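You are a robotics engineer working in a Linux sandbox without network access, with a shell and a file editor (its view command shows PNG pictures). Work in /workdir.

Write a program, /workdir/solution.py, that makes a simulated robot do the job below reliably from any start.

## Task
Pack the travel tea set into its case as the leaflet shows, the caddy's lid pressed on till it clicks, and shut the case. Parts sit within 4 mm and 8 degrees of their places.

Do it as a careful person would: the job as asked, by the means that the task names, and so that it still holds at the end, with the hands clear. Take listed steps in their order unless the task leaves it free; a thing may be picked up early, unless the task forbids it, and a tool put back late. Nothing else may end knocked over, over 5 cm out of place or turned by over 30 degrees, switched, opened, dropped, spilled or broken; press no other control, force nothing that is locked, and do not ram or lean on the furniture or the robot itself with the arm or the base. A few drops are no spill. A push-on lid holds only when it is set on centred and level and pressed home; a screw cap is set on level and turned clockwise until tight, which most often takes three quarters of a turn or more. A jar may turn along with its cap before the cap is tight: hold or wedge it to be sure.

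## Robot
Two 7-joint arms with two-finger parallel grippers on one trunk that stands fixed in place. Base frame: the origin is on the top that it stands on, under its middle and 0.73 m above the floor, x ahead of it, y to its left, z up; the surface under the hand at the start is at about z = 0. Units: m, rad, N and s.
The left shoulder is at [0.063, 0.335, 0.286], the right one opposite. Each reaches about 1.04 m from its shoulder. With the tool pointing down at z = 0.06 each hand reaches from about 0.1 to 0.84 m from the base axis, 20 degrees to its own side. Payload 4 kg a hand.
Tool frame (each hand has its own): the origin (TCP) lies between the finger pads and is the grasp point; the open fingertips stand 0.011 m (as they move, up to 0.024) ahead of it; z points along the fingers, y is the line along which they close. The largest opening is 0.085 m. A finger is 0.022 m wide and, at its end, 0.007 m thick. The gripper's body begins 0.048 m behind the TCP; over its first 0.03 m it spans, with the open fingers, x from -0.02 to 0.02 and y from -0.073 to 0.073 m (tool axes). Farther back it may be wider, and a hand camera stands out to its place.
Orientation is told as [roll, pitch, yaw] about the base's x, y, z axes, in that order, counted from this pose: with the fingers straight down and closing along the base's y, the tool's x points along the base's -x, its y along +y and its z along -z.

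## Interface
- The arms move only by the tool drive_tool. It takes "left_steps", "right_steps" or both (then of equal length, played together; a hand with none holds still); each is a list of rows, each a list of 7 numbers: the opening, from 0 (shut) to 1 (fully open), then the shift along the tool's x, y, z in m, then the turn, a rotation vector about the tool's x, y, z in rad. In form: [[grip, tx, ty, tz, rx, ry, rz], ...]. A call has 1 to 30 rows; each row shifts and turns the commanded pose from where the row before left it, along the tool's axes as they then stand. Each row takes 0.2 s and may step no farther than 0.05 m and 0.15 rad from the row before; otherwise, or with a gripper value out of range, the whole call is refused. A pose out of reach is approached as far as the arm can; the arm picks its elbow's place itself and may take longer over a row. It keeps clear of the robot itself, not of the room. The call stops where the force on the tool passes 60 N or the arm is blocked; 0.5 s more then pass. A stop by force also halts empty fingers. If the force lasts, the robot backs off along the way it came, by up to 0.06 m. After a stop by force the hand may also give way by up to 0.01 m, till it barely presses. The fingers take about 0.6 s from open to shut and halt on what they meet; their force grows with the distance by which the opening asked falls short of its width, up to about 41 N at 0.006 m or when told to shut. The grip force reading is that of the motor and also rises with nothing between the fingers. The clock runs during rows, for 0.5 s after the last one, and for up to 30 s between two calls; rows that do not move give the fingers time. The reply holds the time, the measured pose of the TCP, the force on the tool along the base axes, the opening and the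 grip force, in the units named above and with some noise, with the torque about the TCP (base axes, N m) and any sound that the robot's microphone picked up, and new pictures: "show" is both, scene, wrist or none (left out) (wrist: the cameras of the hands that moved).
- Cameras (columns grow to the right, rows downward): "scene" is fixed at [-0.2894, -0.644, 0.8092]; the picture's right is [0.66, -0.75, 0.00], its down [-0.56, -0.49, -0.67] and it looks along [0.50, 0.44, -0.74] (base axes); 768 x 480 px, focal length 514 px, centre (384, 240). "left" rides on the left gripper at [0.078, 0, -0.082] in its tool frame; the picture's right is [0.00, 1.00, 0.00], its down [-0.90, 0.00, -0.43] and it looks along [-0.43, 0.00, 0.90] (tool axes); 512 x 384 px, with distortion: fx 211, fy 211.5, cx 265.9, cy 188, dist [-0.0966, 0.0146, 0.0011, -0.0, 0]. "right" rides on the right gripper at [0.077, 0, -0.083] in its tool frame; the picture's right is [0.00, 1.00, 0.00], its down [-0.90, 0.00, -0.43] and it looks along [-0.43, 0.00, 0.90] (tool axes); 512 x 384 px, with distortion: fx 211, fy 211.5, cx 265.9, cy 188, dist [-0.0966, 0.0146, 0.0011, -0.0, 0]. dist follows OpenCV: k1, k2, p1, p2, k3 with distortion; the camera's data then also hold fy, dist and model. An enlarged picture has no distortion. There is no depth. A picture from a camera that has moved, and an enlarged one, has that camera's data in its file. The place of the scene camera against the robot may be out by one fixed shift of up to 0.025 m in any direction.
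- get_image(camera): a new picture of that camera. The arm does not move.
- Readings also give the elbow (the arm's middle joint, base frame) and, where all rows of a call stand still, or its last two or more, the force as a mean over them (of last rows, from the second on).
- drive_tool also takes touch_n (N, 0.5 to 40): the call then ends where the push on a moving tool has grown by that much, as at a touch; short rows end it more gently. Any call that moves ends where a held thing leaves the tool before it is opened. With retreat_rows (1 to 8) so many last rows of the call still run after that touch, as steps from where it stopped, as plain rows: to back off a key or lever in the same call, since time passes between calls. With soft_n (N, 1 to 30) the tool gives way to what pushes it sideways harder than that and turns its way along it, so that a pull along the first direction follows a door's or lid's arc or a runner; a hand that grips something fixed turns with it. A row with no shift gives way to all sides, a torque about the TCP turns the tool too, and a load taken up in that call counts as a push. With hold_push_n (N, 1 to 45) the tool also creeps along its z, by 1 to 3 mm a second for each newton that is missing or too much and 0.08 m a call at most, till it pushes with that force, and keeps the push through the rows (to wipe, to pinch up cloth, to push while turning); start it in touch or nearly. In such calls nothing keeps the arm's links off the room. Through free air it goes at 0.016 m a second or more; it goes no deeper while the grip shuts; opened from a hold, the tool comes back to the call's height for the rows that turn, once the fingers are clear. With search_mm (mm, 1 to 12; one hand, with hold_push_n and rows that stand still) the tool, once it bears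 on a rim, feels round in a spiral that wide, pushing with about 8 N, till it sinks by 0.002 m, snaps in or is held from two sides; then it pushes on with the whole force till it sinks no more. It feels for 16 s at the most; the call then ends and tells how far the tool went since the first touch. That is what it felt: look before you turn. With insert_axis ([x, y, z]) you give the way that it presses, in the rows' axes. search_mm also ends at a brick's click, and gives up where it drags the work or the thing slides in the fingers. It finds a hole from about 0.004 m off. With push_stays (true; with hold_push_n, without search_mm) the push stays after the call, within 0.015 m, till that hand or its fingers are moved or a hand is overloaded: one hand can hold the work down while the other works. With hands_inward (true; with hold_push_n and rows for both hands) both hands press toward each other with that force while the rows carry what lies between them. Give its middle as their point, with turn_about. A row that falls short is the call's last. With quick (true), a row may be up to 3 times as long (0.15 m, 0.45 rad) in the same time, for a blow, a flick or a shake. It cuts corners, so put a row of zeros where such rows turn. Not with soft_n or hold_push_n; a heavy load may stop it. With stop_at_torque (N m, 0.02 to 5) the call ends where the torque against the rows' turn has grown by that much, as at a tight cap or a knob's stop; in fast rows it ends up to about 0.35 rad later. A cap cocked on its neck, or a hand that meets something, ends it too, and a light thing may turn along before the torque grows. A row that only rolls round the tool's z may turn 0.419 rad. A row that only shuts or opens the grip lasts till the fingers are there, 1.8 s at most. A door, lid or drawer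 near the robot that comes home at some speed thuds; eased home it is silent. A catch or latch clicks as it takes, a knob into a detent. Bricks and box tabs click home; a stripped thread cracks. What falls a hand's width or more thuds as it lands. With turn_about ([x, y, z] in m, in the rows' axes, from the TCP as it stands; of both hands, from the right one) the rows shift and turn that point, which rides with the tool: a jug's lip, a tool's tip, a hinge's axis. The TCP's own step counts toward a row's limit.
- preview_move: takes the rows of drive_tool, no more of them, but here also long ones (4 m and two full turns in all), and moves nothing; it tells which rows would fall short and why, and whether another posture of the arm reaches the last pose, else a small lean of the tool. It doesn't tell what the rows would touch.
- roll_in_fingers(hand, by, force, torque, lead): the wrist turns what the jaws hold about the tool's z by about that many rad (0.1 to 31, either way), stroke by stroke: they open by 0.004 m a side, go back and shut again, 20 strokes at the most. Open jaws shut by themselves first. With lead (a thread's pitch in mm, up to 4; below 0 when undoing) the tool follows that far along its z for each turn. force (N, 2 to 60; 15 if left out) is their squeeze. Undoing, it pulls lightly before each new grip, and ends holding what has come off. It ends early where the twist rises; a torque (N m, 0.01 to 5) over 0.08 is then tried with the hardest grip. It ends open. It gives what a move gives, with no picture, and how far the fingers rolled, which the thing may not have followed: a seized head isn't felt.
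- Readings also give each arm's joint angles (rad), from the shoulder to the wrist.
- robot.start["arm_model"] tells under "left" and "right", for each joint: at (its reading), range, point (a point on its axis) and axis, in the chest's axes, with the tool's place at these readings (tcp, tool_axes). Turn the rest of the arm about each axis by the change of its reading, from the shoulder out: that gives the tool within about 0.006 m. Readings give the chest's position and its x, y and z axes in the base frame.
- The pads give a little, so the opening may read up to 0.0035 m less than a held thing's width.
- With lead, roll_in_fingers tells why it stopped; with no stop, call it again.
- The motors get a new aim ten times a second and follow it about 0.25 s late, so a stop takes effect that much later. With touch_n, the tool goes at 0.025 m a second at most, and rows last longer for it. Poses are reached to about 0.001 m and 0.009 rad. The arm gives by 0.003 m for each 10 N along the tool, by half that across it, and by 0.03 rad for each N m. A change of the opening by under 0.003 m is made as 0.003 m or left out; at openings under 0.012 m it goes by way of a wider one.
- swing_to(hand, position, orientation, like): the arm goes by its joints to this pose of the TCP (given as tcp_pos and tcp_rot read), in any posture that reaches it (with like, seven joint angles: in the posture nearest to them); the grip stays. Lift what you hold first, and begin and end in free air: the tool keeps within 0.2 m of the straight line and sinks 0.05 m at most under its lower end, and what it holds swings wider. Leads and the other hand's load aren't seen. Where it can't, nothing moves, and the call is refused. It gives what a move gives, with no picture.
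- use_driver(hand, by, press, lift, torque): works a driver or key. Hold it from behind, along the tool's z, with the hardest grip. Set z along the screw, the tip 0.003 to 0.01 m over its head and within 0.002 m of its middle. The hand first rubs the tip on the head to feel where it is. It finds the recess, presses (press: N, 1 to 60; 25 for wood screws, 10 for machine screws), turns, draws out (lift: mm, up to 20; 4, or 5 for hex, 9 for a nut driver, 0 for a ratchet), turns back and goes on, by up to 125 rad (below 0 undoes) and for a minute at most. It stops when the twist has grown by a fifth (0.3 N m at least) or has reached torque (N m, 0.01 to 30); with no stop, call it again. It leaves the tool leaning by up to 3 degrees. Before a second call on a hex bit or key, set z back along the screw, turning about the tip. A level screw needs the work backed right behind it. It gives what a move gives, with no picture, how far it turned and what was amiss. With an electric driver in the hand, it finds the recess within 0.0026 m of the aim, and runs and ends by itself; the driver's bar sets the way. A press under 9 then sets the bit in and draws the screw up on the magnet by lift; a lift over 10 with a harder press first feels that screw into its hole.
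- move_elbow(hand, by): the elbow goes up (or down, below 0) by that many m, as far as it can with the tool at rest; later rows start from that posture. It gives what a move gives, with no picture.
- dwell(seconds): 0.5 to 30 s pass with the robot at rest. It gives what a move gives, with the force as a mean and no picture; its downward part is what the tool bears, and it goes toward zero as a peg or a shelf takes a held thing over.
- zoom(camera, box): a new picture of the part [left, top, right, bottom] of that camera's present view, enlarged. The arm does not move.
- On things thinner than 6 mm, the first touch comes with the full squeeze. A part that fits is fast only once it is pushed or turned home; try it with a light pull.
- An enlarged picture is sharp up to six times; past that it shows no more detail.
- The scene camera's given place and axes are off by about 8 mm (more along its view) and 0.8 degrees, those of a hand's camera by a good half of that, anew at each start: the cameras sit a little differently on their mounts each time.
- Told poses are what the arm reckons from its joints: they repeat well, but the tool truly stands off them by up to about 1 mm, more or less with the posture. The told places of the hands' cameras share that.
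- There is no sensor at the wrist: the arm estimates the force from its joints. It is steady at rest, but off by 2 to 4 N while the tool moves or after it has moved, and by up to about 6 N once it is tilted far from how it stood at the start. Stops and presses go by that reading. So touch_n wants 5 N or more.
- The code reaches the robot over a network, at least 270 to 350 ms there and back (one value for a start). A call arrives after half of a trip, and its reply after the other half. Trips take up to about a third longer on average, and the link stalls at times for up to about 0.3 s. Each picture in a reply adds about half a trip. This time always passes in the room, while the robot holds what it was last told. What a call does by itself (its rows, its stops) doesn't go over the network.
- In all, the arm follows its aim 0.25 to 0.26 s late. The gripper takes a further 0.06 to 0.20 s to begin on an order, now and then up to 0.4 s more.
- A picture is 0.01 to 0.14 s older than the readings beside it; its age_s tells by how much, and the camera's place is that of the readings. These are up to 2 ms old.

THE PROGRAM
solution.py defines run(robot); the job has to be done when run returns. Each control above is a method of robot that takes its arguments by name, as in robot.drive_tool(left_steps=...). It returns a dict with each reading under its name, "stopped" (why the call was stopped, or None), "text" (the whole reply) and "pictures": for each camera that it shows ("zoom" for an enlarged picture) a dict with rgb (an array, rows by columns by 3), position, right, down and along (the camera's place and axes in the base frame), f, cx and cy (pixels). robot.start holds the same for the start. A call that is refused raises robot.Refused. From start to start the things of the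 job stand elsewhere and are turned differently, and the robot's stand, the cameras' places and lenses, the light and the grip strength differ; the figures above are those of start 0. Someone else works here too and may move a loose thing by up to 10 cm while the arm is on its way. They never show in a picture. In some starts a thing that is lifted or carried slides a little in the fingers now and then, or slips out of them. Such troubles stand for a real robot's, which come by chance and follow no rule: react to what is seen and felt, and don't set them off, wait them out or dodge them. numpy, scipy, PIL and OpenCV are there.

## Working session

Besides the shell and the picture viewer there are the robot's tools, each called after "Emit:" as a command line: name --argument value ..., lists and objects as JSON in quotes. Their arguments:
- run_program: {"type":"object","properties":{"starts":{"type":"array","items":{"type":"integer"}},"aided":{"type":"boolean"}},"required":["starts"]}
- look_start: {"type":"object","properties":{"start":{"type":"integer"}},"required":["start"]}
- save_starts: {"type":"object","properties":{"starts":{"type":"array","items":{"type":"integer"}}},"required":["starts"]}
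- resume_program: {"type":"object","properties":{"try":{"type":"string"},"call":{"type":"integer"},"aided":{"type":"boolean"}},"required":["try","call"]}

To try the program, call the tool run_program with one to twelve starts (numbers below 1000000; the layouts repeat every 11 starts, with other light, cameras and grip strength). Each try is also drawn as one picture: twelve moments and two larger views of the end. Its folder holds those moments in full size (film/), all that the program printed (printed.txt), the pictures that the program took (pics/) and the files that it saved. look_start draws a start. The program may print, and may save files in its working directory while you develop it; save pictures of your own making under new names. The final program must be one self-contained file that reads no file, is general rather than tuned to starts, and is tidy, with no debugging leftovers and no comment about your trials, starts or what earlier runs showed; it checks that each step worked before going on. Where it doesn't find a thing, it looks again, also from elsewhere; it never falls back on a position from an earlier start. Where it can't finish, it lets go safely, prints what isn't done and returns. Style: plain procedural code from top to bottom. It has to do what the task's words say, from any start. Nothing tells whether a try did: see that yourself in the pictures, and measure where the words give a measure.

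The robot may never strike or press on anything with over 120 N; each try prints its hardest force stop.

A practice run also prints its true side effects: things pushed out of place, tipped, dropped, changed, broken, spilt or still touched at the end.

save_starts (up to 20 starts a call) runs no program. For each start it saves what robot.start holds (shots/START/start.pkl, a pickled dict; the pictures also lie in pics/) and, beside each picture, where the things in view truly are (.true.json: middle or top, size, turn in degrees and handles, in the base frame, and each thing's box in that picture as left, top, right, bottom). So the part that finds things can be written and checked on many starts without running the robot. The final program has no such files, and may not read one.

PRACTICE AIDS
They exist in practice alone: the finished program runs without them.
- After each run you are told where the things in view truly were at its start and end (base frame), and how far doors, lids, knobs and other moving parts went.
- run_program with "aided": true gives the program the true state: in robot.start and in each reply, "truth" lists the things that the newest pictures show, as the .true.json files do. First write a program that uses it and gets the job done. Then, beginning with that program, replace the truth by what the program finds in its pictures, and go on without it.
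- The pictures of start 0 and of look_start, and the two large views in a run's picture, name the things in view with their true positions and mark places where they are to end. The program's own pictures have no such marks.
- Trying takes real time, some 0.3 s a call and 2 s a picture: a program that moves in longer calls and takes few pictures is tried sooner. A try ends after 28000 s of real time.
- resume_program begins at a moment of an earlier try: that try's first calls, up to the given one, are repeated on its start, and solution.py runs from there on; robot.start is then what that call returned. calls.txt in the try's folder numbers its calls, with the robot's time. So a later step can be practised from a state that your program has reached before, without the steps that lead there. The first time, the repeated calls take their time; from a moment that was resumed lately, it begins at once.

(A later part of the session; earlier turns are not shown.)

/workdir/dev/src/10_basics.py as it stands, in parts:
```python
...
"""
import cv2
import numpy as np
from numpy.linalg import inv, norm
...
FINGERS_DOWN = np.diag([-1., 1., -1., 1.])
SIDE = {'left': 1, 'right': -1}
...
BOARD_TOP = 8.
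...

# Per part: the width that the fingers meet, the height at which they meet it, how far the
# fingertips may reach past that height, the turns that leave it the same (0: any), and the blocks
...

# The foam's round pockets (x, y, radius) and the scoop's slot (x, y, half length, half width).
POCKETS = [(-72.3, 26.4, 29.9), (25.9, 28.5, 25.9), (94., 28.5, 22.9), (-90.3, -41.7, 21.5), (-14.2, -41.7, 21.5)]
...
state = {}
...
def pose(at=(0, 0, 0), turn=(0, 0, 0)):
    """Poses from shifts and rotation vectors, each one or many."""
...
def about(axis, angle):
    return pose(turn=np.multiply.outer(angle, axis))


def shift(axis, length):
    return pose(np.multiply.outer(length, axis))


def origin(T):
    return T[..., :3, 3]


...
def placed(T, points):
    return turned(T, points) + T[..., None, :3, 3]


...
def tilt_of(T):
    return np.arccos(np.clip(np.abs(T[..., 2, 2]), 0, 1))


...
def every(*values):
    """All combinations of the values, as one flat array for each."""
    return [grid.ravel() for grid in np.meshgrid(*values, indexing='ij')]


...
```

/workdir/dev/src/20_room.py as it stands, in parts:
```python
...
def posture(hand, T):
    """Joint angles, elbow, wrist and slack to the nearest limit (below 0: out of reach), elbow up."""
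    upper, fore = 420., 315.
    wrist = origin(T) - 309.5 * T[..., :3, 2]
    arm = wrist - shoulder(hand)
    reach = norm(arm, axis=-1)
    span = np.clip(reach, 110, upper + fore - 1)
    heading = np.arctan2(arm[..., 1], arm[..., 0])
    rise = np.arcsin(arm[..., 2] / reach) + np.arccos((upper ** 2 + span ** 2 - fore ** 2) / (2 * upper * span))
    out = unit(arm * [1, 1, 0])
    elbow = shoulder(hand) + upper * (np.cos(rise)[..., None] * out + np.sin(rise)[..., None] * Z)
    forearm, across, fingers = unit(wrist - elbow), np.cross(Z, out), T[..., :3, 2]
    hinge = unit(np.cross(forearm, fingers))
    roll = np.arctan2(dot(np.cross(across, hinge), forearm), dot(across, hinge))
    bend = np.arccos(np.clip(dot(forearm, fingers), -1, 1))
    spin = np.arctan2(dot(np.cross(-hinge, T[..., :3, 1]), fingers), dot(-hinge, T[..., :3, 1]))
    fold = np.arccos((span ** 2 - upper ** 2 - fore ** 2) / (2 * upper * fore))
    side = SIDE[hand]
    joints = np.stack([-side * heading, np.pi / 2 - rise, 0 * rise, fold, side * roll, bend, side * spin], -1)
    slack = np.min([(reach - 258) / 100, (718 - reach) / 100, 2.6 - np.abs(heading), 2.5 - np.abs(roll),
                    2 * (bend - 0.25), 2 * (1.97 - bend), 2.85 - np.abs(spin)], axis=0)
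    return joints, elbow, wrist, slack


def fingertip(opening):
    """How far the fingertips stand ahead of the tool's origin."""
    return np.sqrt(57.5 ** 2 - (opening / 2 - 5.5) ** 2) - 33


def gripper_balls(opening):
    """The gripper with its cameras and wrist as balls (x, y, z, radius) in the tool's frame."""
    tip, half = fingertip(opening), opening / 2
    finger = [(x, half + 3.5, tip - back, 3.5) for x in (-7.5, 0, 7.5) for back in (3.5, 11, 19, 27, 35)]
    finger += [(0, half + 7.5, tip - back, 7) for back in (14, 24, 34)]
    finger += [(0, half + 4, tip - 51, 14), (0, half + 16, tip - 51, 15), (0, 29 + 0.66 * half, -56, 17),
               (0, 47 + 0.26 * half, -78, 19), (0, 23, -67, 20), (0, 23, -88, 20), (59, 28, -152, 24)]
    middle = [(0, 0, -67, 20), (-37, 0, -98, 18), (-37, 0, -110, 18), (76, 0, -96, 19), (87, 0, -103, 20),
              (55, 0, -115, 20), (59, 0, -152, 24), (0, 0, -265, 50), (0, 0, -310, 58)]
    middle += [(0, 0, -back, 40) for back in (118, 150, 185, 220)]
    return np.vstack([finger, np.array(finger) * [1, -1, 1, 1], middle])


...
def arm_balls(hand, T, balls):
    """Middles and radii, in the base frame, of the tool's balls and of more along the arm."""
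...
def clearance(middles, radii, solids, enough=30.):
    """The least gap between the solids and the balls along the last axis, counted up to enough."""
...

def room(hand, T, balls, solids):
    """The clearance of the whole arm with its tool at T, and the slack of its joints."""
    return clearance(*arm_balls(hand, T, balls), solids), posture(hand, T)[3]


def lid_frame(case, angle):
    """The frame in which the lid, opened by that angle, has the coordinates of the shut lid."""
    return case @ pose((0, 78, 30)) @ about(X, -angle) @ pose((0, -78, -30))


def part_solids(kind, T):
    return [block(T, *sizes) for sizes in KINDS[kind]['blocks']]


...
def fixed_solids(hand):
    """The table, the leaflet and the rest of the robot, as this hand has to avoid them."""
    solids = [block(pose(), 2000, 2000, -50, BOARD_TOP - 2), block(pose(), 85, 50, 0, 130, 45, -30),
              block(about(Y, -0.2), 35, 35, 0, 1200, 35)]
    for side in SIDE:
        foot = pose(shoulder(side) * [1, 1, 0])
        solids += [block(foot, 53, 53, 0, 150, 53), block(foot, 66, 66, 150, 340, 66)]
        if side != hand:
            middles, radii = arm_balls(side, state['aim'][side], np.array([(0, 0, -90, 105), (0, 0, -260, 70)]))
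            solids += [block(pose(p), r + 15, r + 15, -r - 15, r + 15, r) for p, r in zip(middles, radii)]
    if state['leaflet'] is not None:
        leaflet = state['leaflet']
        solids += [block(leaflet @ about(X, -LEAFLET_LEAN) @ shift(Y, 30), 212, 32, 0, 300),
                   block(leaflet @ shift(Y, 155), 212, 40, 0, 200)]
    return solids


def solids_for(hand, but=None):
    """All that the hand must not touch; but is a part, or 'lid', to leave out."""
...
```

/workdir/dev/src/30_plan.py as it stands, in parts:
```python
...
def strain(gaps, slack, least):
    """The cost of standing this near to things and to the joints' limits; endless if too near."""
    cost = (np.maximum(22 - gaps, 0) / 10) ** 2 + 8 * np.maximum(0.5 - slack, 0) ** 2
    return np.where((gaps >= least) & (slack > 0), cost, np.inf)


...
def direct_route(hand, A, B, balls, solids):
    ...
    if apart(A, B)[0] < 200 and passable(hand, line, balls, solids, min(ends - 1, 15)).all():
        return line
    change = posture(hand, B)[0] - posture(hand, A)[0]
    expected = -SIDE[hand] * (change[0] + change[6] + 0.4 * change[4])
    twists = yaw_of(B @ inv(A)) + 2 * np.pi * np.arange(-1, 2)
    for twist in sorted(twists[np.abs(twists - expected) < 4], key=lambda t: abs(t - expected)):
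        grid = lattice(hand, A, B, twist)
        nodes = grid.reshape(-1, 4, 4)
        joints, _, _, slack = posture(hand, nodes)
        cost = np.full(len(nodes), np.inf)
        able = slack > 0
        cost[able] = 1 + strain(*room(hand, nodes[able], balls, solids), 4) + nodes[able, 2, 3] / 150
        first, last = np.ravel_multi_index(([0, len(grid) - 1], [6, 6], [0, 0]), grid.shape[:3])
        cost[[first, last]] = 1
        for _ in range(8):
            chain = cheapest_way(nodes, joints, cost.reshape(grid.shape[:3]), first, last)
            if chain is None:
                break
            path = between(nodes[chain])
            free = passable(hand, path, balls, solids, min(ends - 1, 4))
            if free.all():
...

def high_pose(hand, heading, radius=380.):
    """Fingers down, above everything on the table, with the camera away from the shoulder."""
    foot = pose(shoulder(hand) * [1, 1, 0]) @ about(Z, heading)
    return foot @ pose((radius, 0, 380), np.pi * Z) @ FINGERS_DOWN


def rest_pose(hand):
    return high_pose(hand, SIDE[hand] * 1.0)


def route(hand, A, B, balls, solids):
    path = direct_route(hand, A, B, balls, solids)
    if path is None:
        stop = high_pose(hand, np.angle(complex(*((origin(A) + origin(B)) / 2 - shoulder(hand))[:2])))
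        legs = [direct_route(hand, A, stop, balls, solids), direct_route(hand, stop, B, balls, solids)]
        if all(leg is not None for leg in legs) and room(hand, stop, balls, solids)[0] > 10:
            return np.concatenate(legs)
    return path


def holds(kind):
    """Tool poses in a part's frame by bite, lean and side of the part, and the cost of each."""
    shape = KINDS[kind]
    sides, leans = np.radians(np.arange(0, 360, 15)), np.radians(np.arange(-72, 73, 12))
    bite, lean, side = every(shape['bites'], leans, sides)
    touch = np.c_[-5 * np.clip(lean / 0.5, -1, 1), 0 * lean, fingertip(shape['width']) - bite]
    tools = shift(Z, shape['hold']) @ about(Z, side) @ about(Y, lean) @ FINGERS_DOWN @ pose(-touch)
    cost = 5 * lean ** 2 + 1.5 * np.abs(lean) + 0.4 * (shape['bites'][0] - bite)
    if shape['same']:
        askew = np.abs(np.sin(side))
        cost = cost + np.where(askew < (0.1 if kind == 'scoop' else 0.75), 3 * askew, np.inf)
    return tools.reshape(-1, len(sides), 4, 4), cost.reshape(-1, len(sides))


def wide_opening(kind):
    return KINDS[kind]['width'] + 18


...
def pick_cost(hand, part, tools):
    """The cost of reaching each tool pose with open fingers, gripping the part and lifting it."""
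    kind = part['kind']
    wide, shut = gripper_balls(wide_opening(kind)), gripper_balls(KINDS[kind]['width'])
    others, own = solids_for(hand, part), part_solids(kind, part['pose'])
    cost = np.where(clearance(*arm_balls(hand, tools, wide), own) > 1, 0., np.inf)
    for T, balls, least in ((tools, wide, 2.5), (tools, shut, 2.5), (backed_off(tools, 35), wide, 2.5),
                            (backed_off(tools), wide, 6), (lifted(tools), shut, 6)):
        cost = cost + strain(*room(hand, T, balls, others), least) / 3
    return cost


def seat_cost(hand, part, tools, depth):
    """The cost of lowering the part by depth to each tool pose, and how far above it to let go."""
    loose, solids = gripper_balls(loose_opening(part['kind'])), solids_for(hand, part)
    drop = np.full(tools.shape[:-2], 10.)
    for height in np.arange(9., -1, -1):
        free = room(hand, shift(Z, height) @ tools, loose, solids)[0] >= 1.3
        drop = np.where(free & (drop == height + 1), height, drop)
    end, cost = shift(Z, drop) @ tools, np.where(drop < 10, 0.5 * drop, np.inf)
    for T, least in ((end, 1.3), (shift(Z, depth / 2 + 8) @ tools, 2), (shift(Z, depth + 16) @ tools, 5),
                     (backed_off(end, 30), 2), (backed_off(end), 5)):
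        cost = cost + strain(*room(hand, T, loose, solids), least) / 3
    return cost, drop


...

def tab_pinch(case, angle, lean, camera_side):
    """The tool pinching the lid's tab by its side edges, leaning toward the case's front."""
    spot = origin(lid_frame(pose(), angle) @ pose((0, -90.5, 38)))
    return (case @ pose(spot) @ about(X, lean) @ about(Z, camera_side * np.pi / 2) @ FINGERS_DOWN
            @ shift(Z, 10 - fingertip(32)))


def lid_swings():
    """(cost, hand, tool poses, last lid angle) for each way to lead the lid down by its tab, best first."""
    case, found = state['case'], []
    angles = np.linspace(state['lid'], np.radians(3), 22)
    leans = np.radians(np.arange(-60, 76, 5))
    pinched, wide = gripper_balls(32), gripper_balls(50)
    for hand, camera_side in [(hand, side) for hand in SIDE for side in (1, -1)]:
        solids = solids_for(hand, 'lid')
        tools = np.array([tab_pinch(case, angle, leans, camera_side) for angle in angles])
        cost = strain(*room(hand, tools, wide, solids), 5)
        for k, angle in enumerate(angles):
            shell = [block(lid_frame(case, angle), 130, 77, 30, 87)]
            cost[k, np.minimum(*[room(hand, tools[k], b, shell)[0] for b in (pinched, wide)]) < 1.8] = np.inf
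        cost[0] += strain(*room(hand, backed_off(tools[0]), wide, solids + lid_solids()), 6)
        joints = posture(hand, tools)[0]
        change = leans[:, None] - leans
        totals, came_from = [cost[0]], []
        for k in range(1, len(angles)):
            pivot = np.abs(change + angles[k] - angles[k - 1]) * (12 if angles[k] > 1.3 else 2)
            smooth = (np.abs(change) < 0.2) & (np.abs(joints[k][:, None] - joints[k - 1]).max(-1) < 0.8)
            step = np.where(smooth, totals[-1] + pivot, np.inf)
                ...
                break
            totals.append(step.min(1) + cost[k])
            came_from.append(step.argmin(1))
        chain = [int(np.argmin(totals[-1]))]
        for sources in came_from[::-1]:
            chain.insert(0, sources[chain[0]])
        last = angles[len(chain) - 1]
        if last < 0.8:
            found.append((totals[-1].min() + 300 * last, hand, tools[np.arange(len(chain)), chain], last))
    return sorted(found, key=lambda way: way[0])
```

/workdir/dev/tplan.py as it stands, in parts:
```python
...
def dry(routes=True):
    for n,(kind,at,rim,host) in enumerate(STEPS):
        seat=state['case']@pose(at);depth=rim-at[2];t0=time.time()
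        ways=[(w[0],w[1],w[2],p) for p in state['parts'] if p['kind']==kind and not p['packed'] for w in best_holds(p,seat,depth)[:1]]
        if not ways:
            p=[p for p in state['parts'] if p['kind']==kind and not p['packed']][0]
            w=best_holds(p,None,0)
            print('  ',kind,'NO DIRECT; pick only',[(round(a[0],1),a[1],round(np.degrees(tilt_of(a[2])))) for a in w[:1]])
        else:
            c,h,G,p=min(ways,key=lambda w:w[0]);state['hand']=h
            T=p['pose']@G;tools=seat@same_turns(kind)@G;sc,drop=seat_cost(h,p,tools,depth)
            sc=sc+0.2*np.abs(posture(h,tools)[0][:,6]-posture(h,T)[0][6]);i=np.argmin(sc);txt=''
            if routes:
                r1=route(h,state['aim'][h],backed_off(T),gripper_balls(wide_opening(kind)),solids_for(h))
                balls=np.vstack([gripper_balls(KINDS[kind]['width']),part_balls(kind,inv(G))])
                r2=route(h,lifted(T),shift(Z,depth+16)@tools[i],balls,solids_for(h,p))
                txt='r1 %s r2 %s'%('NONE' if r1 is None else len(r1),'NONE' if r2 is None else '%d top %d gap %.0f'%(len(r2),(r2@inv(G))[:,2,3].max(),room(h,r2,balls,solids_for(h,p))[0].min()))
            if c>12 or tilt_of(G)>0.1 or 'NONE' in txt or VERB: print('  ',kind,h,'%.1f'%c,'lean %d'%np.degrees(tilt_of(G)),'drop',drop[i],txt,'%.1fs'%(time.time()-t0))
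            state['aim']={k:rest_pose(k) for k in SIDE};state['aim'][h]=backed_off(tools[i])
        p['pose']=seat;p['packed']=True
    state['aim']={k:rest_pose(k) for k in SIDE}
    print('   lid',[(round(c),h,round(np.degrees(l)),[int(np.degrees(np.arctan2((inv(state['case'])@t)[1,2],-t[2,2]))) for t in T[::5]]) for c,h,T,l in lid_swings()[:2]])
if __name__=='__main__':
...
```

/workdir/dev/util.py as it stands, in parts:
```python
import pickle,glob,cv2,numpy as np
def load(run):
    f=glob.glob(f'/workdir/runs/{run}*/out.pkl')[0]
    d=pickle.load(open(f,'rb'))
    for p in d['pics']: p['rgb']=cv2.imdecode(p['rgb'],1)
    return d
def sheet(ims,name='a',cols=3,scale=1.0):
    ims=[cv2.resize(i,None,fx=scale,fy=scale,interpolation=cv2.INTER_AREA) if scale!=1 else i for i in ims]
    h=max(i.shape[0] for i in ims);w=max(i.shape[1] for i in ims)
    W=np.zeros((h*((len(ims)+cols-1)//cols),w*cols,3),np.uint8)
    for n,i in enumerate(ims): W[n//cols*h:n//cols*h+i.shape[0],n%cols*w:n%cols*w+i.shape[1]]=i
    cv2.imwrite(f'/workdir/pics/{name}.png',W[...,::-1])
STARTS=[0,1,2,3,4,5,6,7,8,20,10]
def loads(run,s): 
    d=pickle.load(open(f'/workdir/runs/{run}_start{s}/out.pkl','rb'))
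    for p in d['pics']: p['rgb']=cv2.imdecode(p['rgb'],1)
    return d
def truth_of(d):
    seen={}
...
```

```bash
cd /workdir/dev; python - <<'EOF'
import re
def sub(f,a,b):
    s=open(f).read(); assert s.count(a)==1,(f,a,s.count(a)); open(f,'w').write(s.replace(a,b))
sub('src/20_room.py',"arm_balls(side, state['aim'][side],","arm_balls(side, rest_pose(side),")
sub('src/20_room.py',"-50, BOARD_TOP - 2)","-50, 3)")
s=open('src/30_plan.py').read()
i=s.index('def high_pose');j=s.index('def route(')
blk=s[i:j];s=s[:i]+s[j:]
open('src/30_plan.py','w').write(s)
sub('src/20_room.py','def fingertip(',blk+'def fingertip(')
sub('src/30_plan.py','''def tab_pinch(case, angle, lean, camera_side):
    """The tool pinching the lid's tab by its side edges, leaning toward the case's front."""
    spot = origin(lid_frame(pose(), angle) @ pose((0, -90.5, 38)))
    return (case @ pose(spot) @ about(X, lean) @ about(Z, camera_side * np.pi / 2) @ FINGERS_DOWN
            @ shift(Z, 10 - fingertip(32)))
''','''def tab_pinch(case, angle, lean, skew, camera_side):
    """The tool pinching the lid's tab by its side edges; it leans to the front and is skewed sideways."""
    spot = origin(lid_frame(pose(), angle) @ pose((0, -91, 38)))
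    return (case @ pose(spot) @ about(X, lean) @ about(Y, skew) @ about(Z, camera_side * np.pi / 2) @ FINGERS_DOWN
            @ pose((3.5 * camera_side, 0, 7.5 - fingertip(32))))
''')
sub('src/30_plan.py','''for hand, camera_side in [(hand, side) for hand in SIDE for side in (1, -1)]:''','''for hand, skew, camera_side in product(SIDE, np.radians([0, 5, -5, 10, -10]), (1, -1)):''')
sub('src/30_plan.py',"tab_pinch(case, angle, leans, camera_side)","tab_pinch(case, angle, leans, skew, camera_side)")
sub('src/30_plan.py',"totals[-1].min() + 300 * last,","totals[-1].min() + 300 * last + 60 * abs(skew),")
sub('src/30_plan.py',"< 1.8] = np.inf","< 1.2] = np.inf")
sub('src/30_plan.py',"gripper_balls(32), gripper_balls(50)","gripper_balls(32), gripper_balls(44)")
sub('src/30_plan.py',"['width'] + 18","['width'] + 16")
sub('src/10_basics.py','import cv2\n','from itertools import product\n\nimport cv2\n')
sub('tplan.py',"[(round(c),h,round(np.degrees(l)),","[(round(c),h,round(np.degrees(l)),round(np.degrees(np.arcsin(T[0][:3,2]@state['case'][:3,0]))),")
sub('tplan.py',"tilt_of(G)>0.1","tilt_of(G)>0.5")
EOF
time python tplan.py
```

```text
0
   pitcher right 17.4 lean 59 drop 8.0 r1 99 r2 87 top 70 gap 11 0.3s
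   caddy right 5.9 lean 36 drop 0.0 r1 86 r2 107 top 126 gap 7 0.4s
   scoop NO DIRECT; pick only [(np.float64(2.7), 'right', 12)]
   lid [(32, 'left', 3, 10, [-14, 9, -9, -14, -5]), (32, 'left', 3, 10, [-14, 9, -9, -14, -5])]
1
   pitcher NO DIRECT; pick only [(np.float64(5.0), 'right', 36)]
   caddy right 4.1 lean 36 drop 0.0 r1 120 r2 132 top 210 gap 9 0.4s
   cup right 7.8 lean 48 drop 0.0 r1 134 r2 135 top 56 gap 12 1.2s
   cup right 10.0 lean 48 drop 0.0 r1 148 r2 158 top 83 gap 14 0.6s
   lid [(18, 'right', 3, 0, [0, 24, 29, 45, 55]), (20, 'left', 3, 0, [0, 24, 0, -5, 0])]
2
   cup right 4.3 lean 36 drop 0.0 r1 145 r2 132 top 83 gap 10 1.1s
   cup right 4.6 lean 35 drop 0.0 r1 158 r2 172 top 110 gap 7 0.6s
   scoop right 7.8 lean 36 drop 0.0 r1 158 r2 147 top 209 gap 11 0.7s
   lid [(17, 'right', 3, 0, [-35, -10, 15, 35, 55]), (18, 'right', 3, 0, [-59, -35, -20, -5, 5])]
3
   pitcher right 4.7 lean 36 drop 0.0 r1 92 r2 125 top 70 gap 3 0.4s
   scoop right 7.9 lean 36 drop 0.0 r1 142 r2 136 top 69 gap 13 0.7s
   lid [(23, 'left', 3, 0, [5, 19, -15, -29, -5]), (26, 'left', 3, 5, [0, 24, 5, -5, 0])]
4
   scoop right 6.4 lean 36 drop 0.0 r1 125 r2 123 top 70 gap 13 0.7s
   lid [(23, 'left', 3, 0, [10, 25, 15, -5, 0]), (24, 'left', 3, 0, [10, 25, 15, -5, -5])]
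5
   lid [(17, 'right', 3, 0, [-24, 0, 19, 39, 54]), (20, 'right', 3, 0, [-39, -14, -9, -4, 0])]
6
   pitcher NO DIRECT; pick only [(np.float64(3.8), 'right', 36)]
   cup right 4.9 lean 36 drop 0.0 r1 99 r2 119 top 55 gap 11 1.2s
   cup right 5.7 lean 35 drop 0.0 r1 145 r2 151 top 83 gap 14 0.7s
   scoop NO DIRECT; pick only []
   lid [(17, 'right', 3, 0, [-30, -5, 20, 40, 55]), (20, 'right', 3, 0, [-35, -10, -10, -10, 0])]
7
   cup right 4.0 lean 35 drop 0.0 r1 150 r2 168 top 84 gap 12 0.7s
   lid [(17, 'right', 3, 0, [-34, -9, 14, 34, 55]), (18, 'right', 3, 0, [-59, -34, -19, -4, 4])]
8
   lid [(18, 'right', 3, 0, [-15, 9, 15, 25, 29]), (24, 'right', 3, -5, [-14, 10, 10, 19, 29])]
9
   lid [(19, 'left', 3, 0, [-5, 20, 15, 25, 35]), (19, 'left', 3, 0, [-5, 20, 15, 25, 35])]
10
   scoop right 7.5 lean 36 drop 0.0 r1 124 r2 99 top 69 gap 13 0.6s
   lid [(23, 'left', 3, 0, [5, 20, -15, -29, -5]), (26, 'left', 3, 5, [0, 25, 0, -5, 0])]
real	1m47.982s
user	1m50.706s
sys	0m0.367s
```

```bash
cd /workdir/dev; cat > ed.py <<'EOF'
def sub(f,a,b):
    f='/workdir/dev/src/'+f if not f.startswith('/') else f
    s=open(f).read(); assert s.count(a)==1,(f,a,s.count(a)); open(f,'w').write(s.replace(a,b))
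def cut(f,a,b,new):
    f='/workdir/dev/src/'+f if not f.startswith('/') else f
    s=open(f).read(); assert s.count(a)==1,(f,a,s.count(a)); i=s.index(a); j=s.index(b,i+1) if b else len(s); open(f,'w').write(s[:i]+new+s[j:])
EOF
python - <<'EOF'
from ed import *
cut('10_basics.py','# Per part: the width','# The foam','''# Per part: the width that the fingers meet; how many turns leave it the same (0: any); the ways to
# hold it, best first (height, how far the fingertips reach past that, shift along x, roll about x);
# the blocks that hold it, the gripped one first (half length, half width, bottom, top, corner
# radius, shift along x).
KINDS = {
    'pot': dict(width=58., same=1, holds=[(27, 7, 0, 0)],
                blocks=[(29, 29, 0, 47, 29), (11, 4, 9, 43, 3, 36), (11, 6, 21, 47, 3, -36)]),
    'infuser': dict(width=41., same=0, holds=[(31, 6, 0, 0)], blocks=[(20.5, 20.5, 0, 32, 20.5)]),
    'pot lid': dict(width=14., same=0, holds=[(20, 5.5, 0, 0)],
                    blocks=[(7, 7, 11, 24.5, 7), (21.5, 21.5, 0, 9, 21.5), (13, 13, 0, 12, 13)]),
    'pitcher': dict(width=50., same=1, holds=[(48, 12, 0, 0), (34, 9, 0, 0)],
                    blocks=[(25, 25, 0, 62, 25), (5, 3, 50, 62, 3, -25)]),
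    'caddy': dict(width=44., same=0, holds=[(38, 11, 0, 0)], blocks=[(22, 22, 0, 56, 22)]),
    'caddy lid': dict(width=44.4, same=0, holds=[(12, 8, 0, 0), (14, 6, 0, 0)], blocks=[(22.2, 22.2, 0, 16, 22.2)]),
    'cup': dict(width=50., same=0, holds=[(31, 9, 0, 0), (31, 6, 0, 0)], blocks=[(25, 25, 0, 32, 25)]),
    'scoop': dict(width=26., same=2, blocks=[(46, 13, 0, 15, 0)],
                  holds=[(13, 5, along, roll) for roll in (0, -0.2, 0.2) for along in (0, -25, 25)]),
}

''')
cut('30_plan.py','def holds(kind)','def wide_opening','''@lru_cache
def holds(kind):
    """Tool poses in a part's frame, one column for each side of the part, and the cost of each."""
    shape = KINDS[kind]
    sides = np.radians([0, 180] if kind == 'scoop' else np.arange(0, 360, 15))
    rank, lean, side = every(range(len(shape['holds'])), np.radians(np.arange(-72, 73, 8)), sides)
    height, bite, along, roll = np.array(shape['holds'], float)[rank].T
    touch = np.c_[-5 * np.clip(lean / 0.5, -1, 1), 0 * lean, fingertip(shape['width']) - bite]
    tools = (pose(np.c_[along, 0 * along, height]) @ about(X, roll) @ about(Z, side) @ about(Y, lean)
             @ FINGERS_DOWN @ pose(-touch))
    cost = 5 * lean ** 2 + 1.5 * np.abs(lean) + 0.1 * np.abs(along) + 20 * np.abs(roll) + 1.2 * (rank > 0)
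    cost += 3 * np.abs(np.sin(side)) * (shape['same'] == 1)
    own = part_solids(kind, pose())
    for opening, solids in ((wide_opening(kind), own), (shape['width'], own[1:])):
        balls = gripper_balls(opening)
        cost[clearance(placed(tools, balls[:, :3]), balls[:, 3], solids) < 1.5] = np.inf
    return tools.reshape(-1, len(sides), 4, 4), cost.reshape(-1, len(sides))


''')
sub('30_plan.py',"""    others, own = solids_for(hand, part), part_solids(kind, part['pose'])
    cost = np.where(clearance(*arm_balls(hand, tools, wide), own) > 1, 0., np.inf)
""","""    others, cost = solids_for(hand, part), 0
""")
sub('10_basics.py','from itertools','from functools import lru_cache\nfrom itertools')
sub('20_room.py',"(reach - 258) / 100","(reach - 252) / 100")
sub('20_room.py',"finger += [(0, half + 4, tip - 51, 14), (0, half + 16, tip - 51, 15)","finger += [(x, half + 6, tip - 47, 7.5) for x in (-12, 0, 12)]\n    finger += [(0, half + 16, tip - 51, 15)")
cut('20_room.py','def room(','def lid_frame','''def room(hand, T, balls, solids):
    """The clearance of the whole arm with its tool at T, and the slack of its joints."""
    slack = np.asarray(posture(hand, T)[3])
    gaps, near = np.full(slack.shape, -1.), slack > -0.3
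    if near.any():
        gaps[near] = clearance(*arm_balls(hand, T[near], balls), solids)
    return gaps, slack


''')
sub('30_plan.py',"""        joints, _, _, slack = posture(hand, nodes)
        cost = np.full(len(nodes), np.inf)
        able = slack > 0
        cost[able] = 1 + strain(*room(hand, nodes[able], balls, solids), 4) + nodes[able, 2, 3] / 150
""","""        joints = posture(hand, nodes)[0]
        cost = 1 + strain(*room(hand, nodes, balls, solids), 4) + nodes[:, 2, 3] / 150
""")
sub('30_plan.py',"""    drop = np.full(tools.shape[:-2], 10.)
    for height in np.arange(9., -1, -1):
        free = room(hand, shift(Z, height) @ tools, loose, solids)[0] >= 1.3
        drop = np.where(free & (drop == height + 1), height, drop)
    end, cost = shift(Z, drop) @ tools, np.where(drop < 10, 0.5 * drop, np.inf)
""","""    tips, drop = loose[loose[:, 2] > loose[0, 2] - 16], np.full(tools.shape[:-2], 11.)
    for height in np.arange(10., -1, -1):
        free = clearance(placed(shift(Z, height) @ tools, tips[:, :3]), tips[:, 3], solids, 2.) >= 1.3
        drop = np.where(free & (drop == height + 1), height, drop)
    end, cost = shift(Z, drop) @ tools, np.where(drop < min(11, depth - 2), 0.5 * drop, np.inf)
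""")
sub('/workdir/dev/tplan.py',"tilt_of(G)>0.5","tilt_of(G)>0.6")
EOF
time python tplan.py
```

```text
0
   pitcher NO DIRECT; pick only [(np.float64(0.5), 'right', 8)]
   scoop right 9.7 lean 39 drop 1.0 r1 125 r2 142 top 97 gap 6 0.3s
   lid [(57, 'left', 8, 10, [-14, 9, -9, -14, 0]), (57, 'left', 8, 10, [-14, 9, -9, -14, 0])]
1
   pitcher NO DIRECT; pick only [(np.float64(5.4), 'right', 40)]
   cup right 7.2 lean 39 drop 0.0 r1 136 r2 114 top 56 gap 11 0.8s
   cup right 9.8 lean 48 drop 0.0 r1 130 r2 158 top 83 gap 14 0.5s
   lid [(18, 'right', 3, 0, [-5, 19, 29, 45, 55]), (20, 'left', 3, 0, [0, 24, 0, -5, 0])]
2
   cup right 4.6 lean 39 drop 0.0 r1 140 r2 168 top 84 gap 14 0.8s
   cup right 4.5 lean 39 drop 0.0 r1 140 r2 157 top 84 gap 12 0.5s
   lid [(17, 'right', 3, 0, [-35, -10, 15, 35, 55]), (18, 'right', 3, 0, [-59, -35, -20, -5, 5])]
3
   scoop right 8.0 lean 39 drop 1.0 r1 138 r2 136 top 69 gap 13 0.3s
   lid [(25, 'left', 3, 0, [5, 19, -15, -24, 0]), (26, 'left', 3, 5, [0, 24, 5, -5, 0])]
4
   lid [(23, 'left', 3, 0, [10, 25, 15, -5, 0]), (27, 'left', 3, 5, [0, 25, 5, 0, 5])]
5
   lid [(17, 'right', 3, 0, [-24, 0, 19, 39, 54]), (19, 'right', 3, 0, [-45, -19, -9, -4, 0])]
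6
   pitcher NO DIRECT; pick only [(np.float64(4.0), 'right', 32)]
   cup right 5.5 lean 39 drop 0.0 r1 146 r2 155 top 83 gap 14 0.5s
   scoop NO DIRECT; pick only [(np.float64(7.5), 'right', 20)]
   lid [(17, 'right', 3, 0, [-30, -5, 20, 40, 55]), (20, 'right', 3, 0, [-45, -20, -10, -5, 0])]
7
   lid [(17, 'right', 3, 0, [-34, -9, 14, 34, 55]), (18, 'right', 3, 0, [-59, -34, -19, -4, 4])]
8
   lid [(18, 'right', 3, 0, [-19, 4, 15, 25, 29]), (24, 'right', 3, -5, [-14, 10, 14, 19, 29])]
9
   lid [(19, 'left', 3, 0, [-5, 20, 15, 25, 35]), (19, 'left', 3, 0, [-5, 20, 15, 25, 35])]
10
   lid [(24, 'left', 3, 0, [5, 20, -15, -25, 0]), (26, 'left', 3, 5, [0, 25, 0, -5, 0])]
real	1m13.523s
user	1m16.240s
sys	0m0.393s
```

```bash
cd /workdir/dev; python -c "
from util import *
d=loads('009',10)
ps=[p for p in d['pics'] if p['tag'].startswith('held')]
print([(p['tag'],round(p['f']),p['hand']) for p in ps])
sheet([p['rgb'] for p in ps][:8],cols=4,scale=0.95)
"
```

```text
[('held pot', 452, 'left'), ('held cup', 450, 'left'), ('held plid', 455, 'left'), ('held inf', 455, 'left'), ('held pit', 453, 'right'), ('held cad', 454, 'right'), ('held clid', 450, 'right'), ('held scoop', 454, 'right')]
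```

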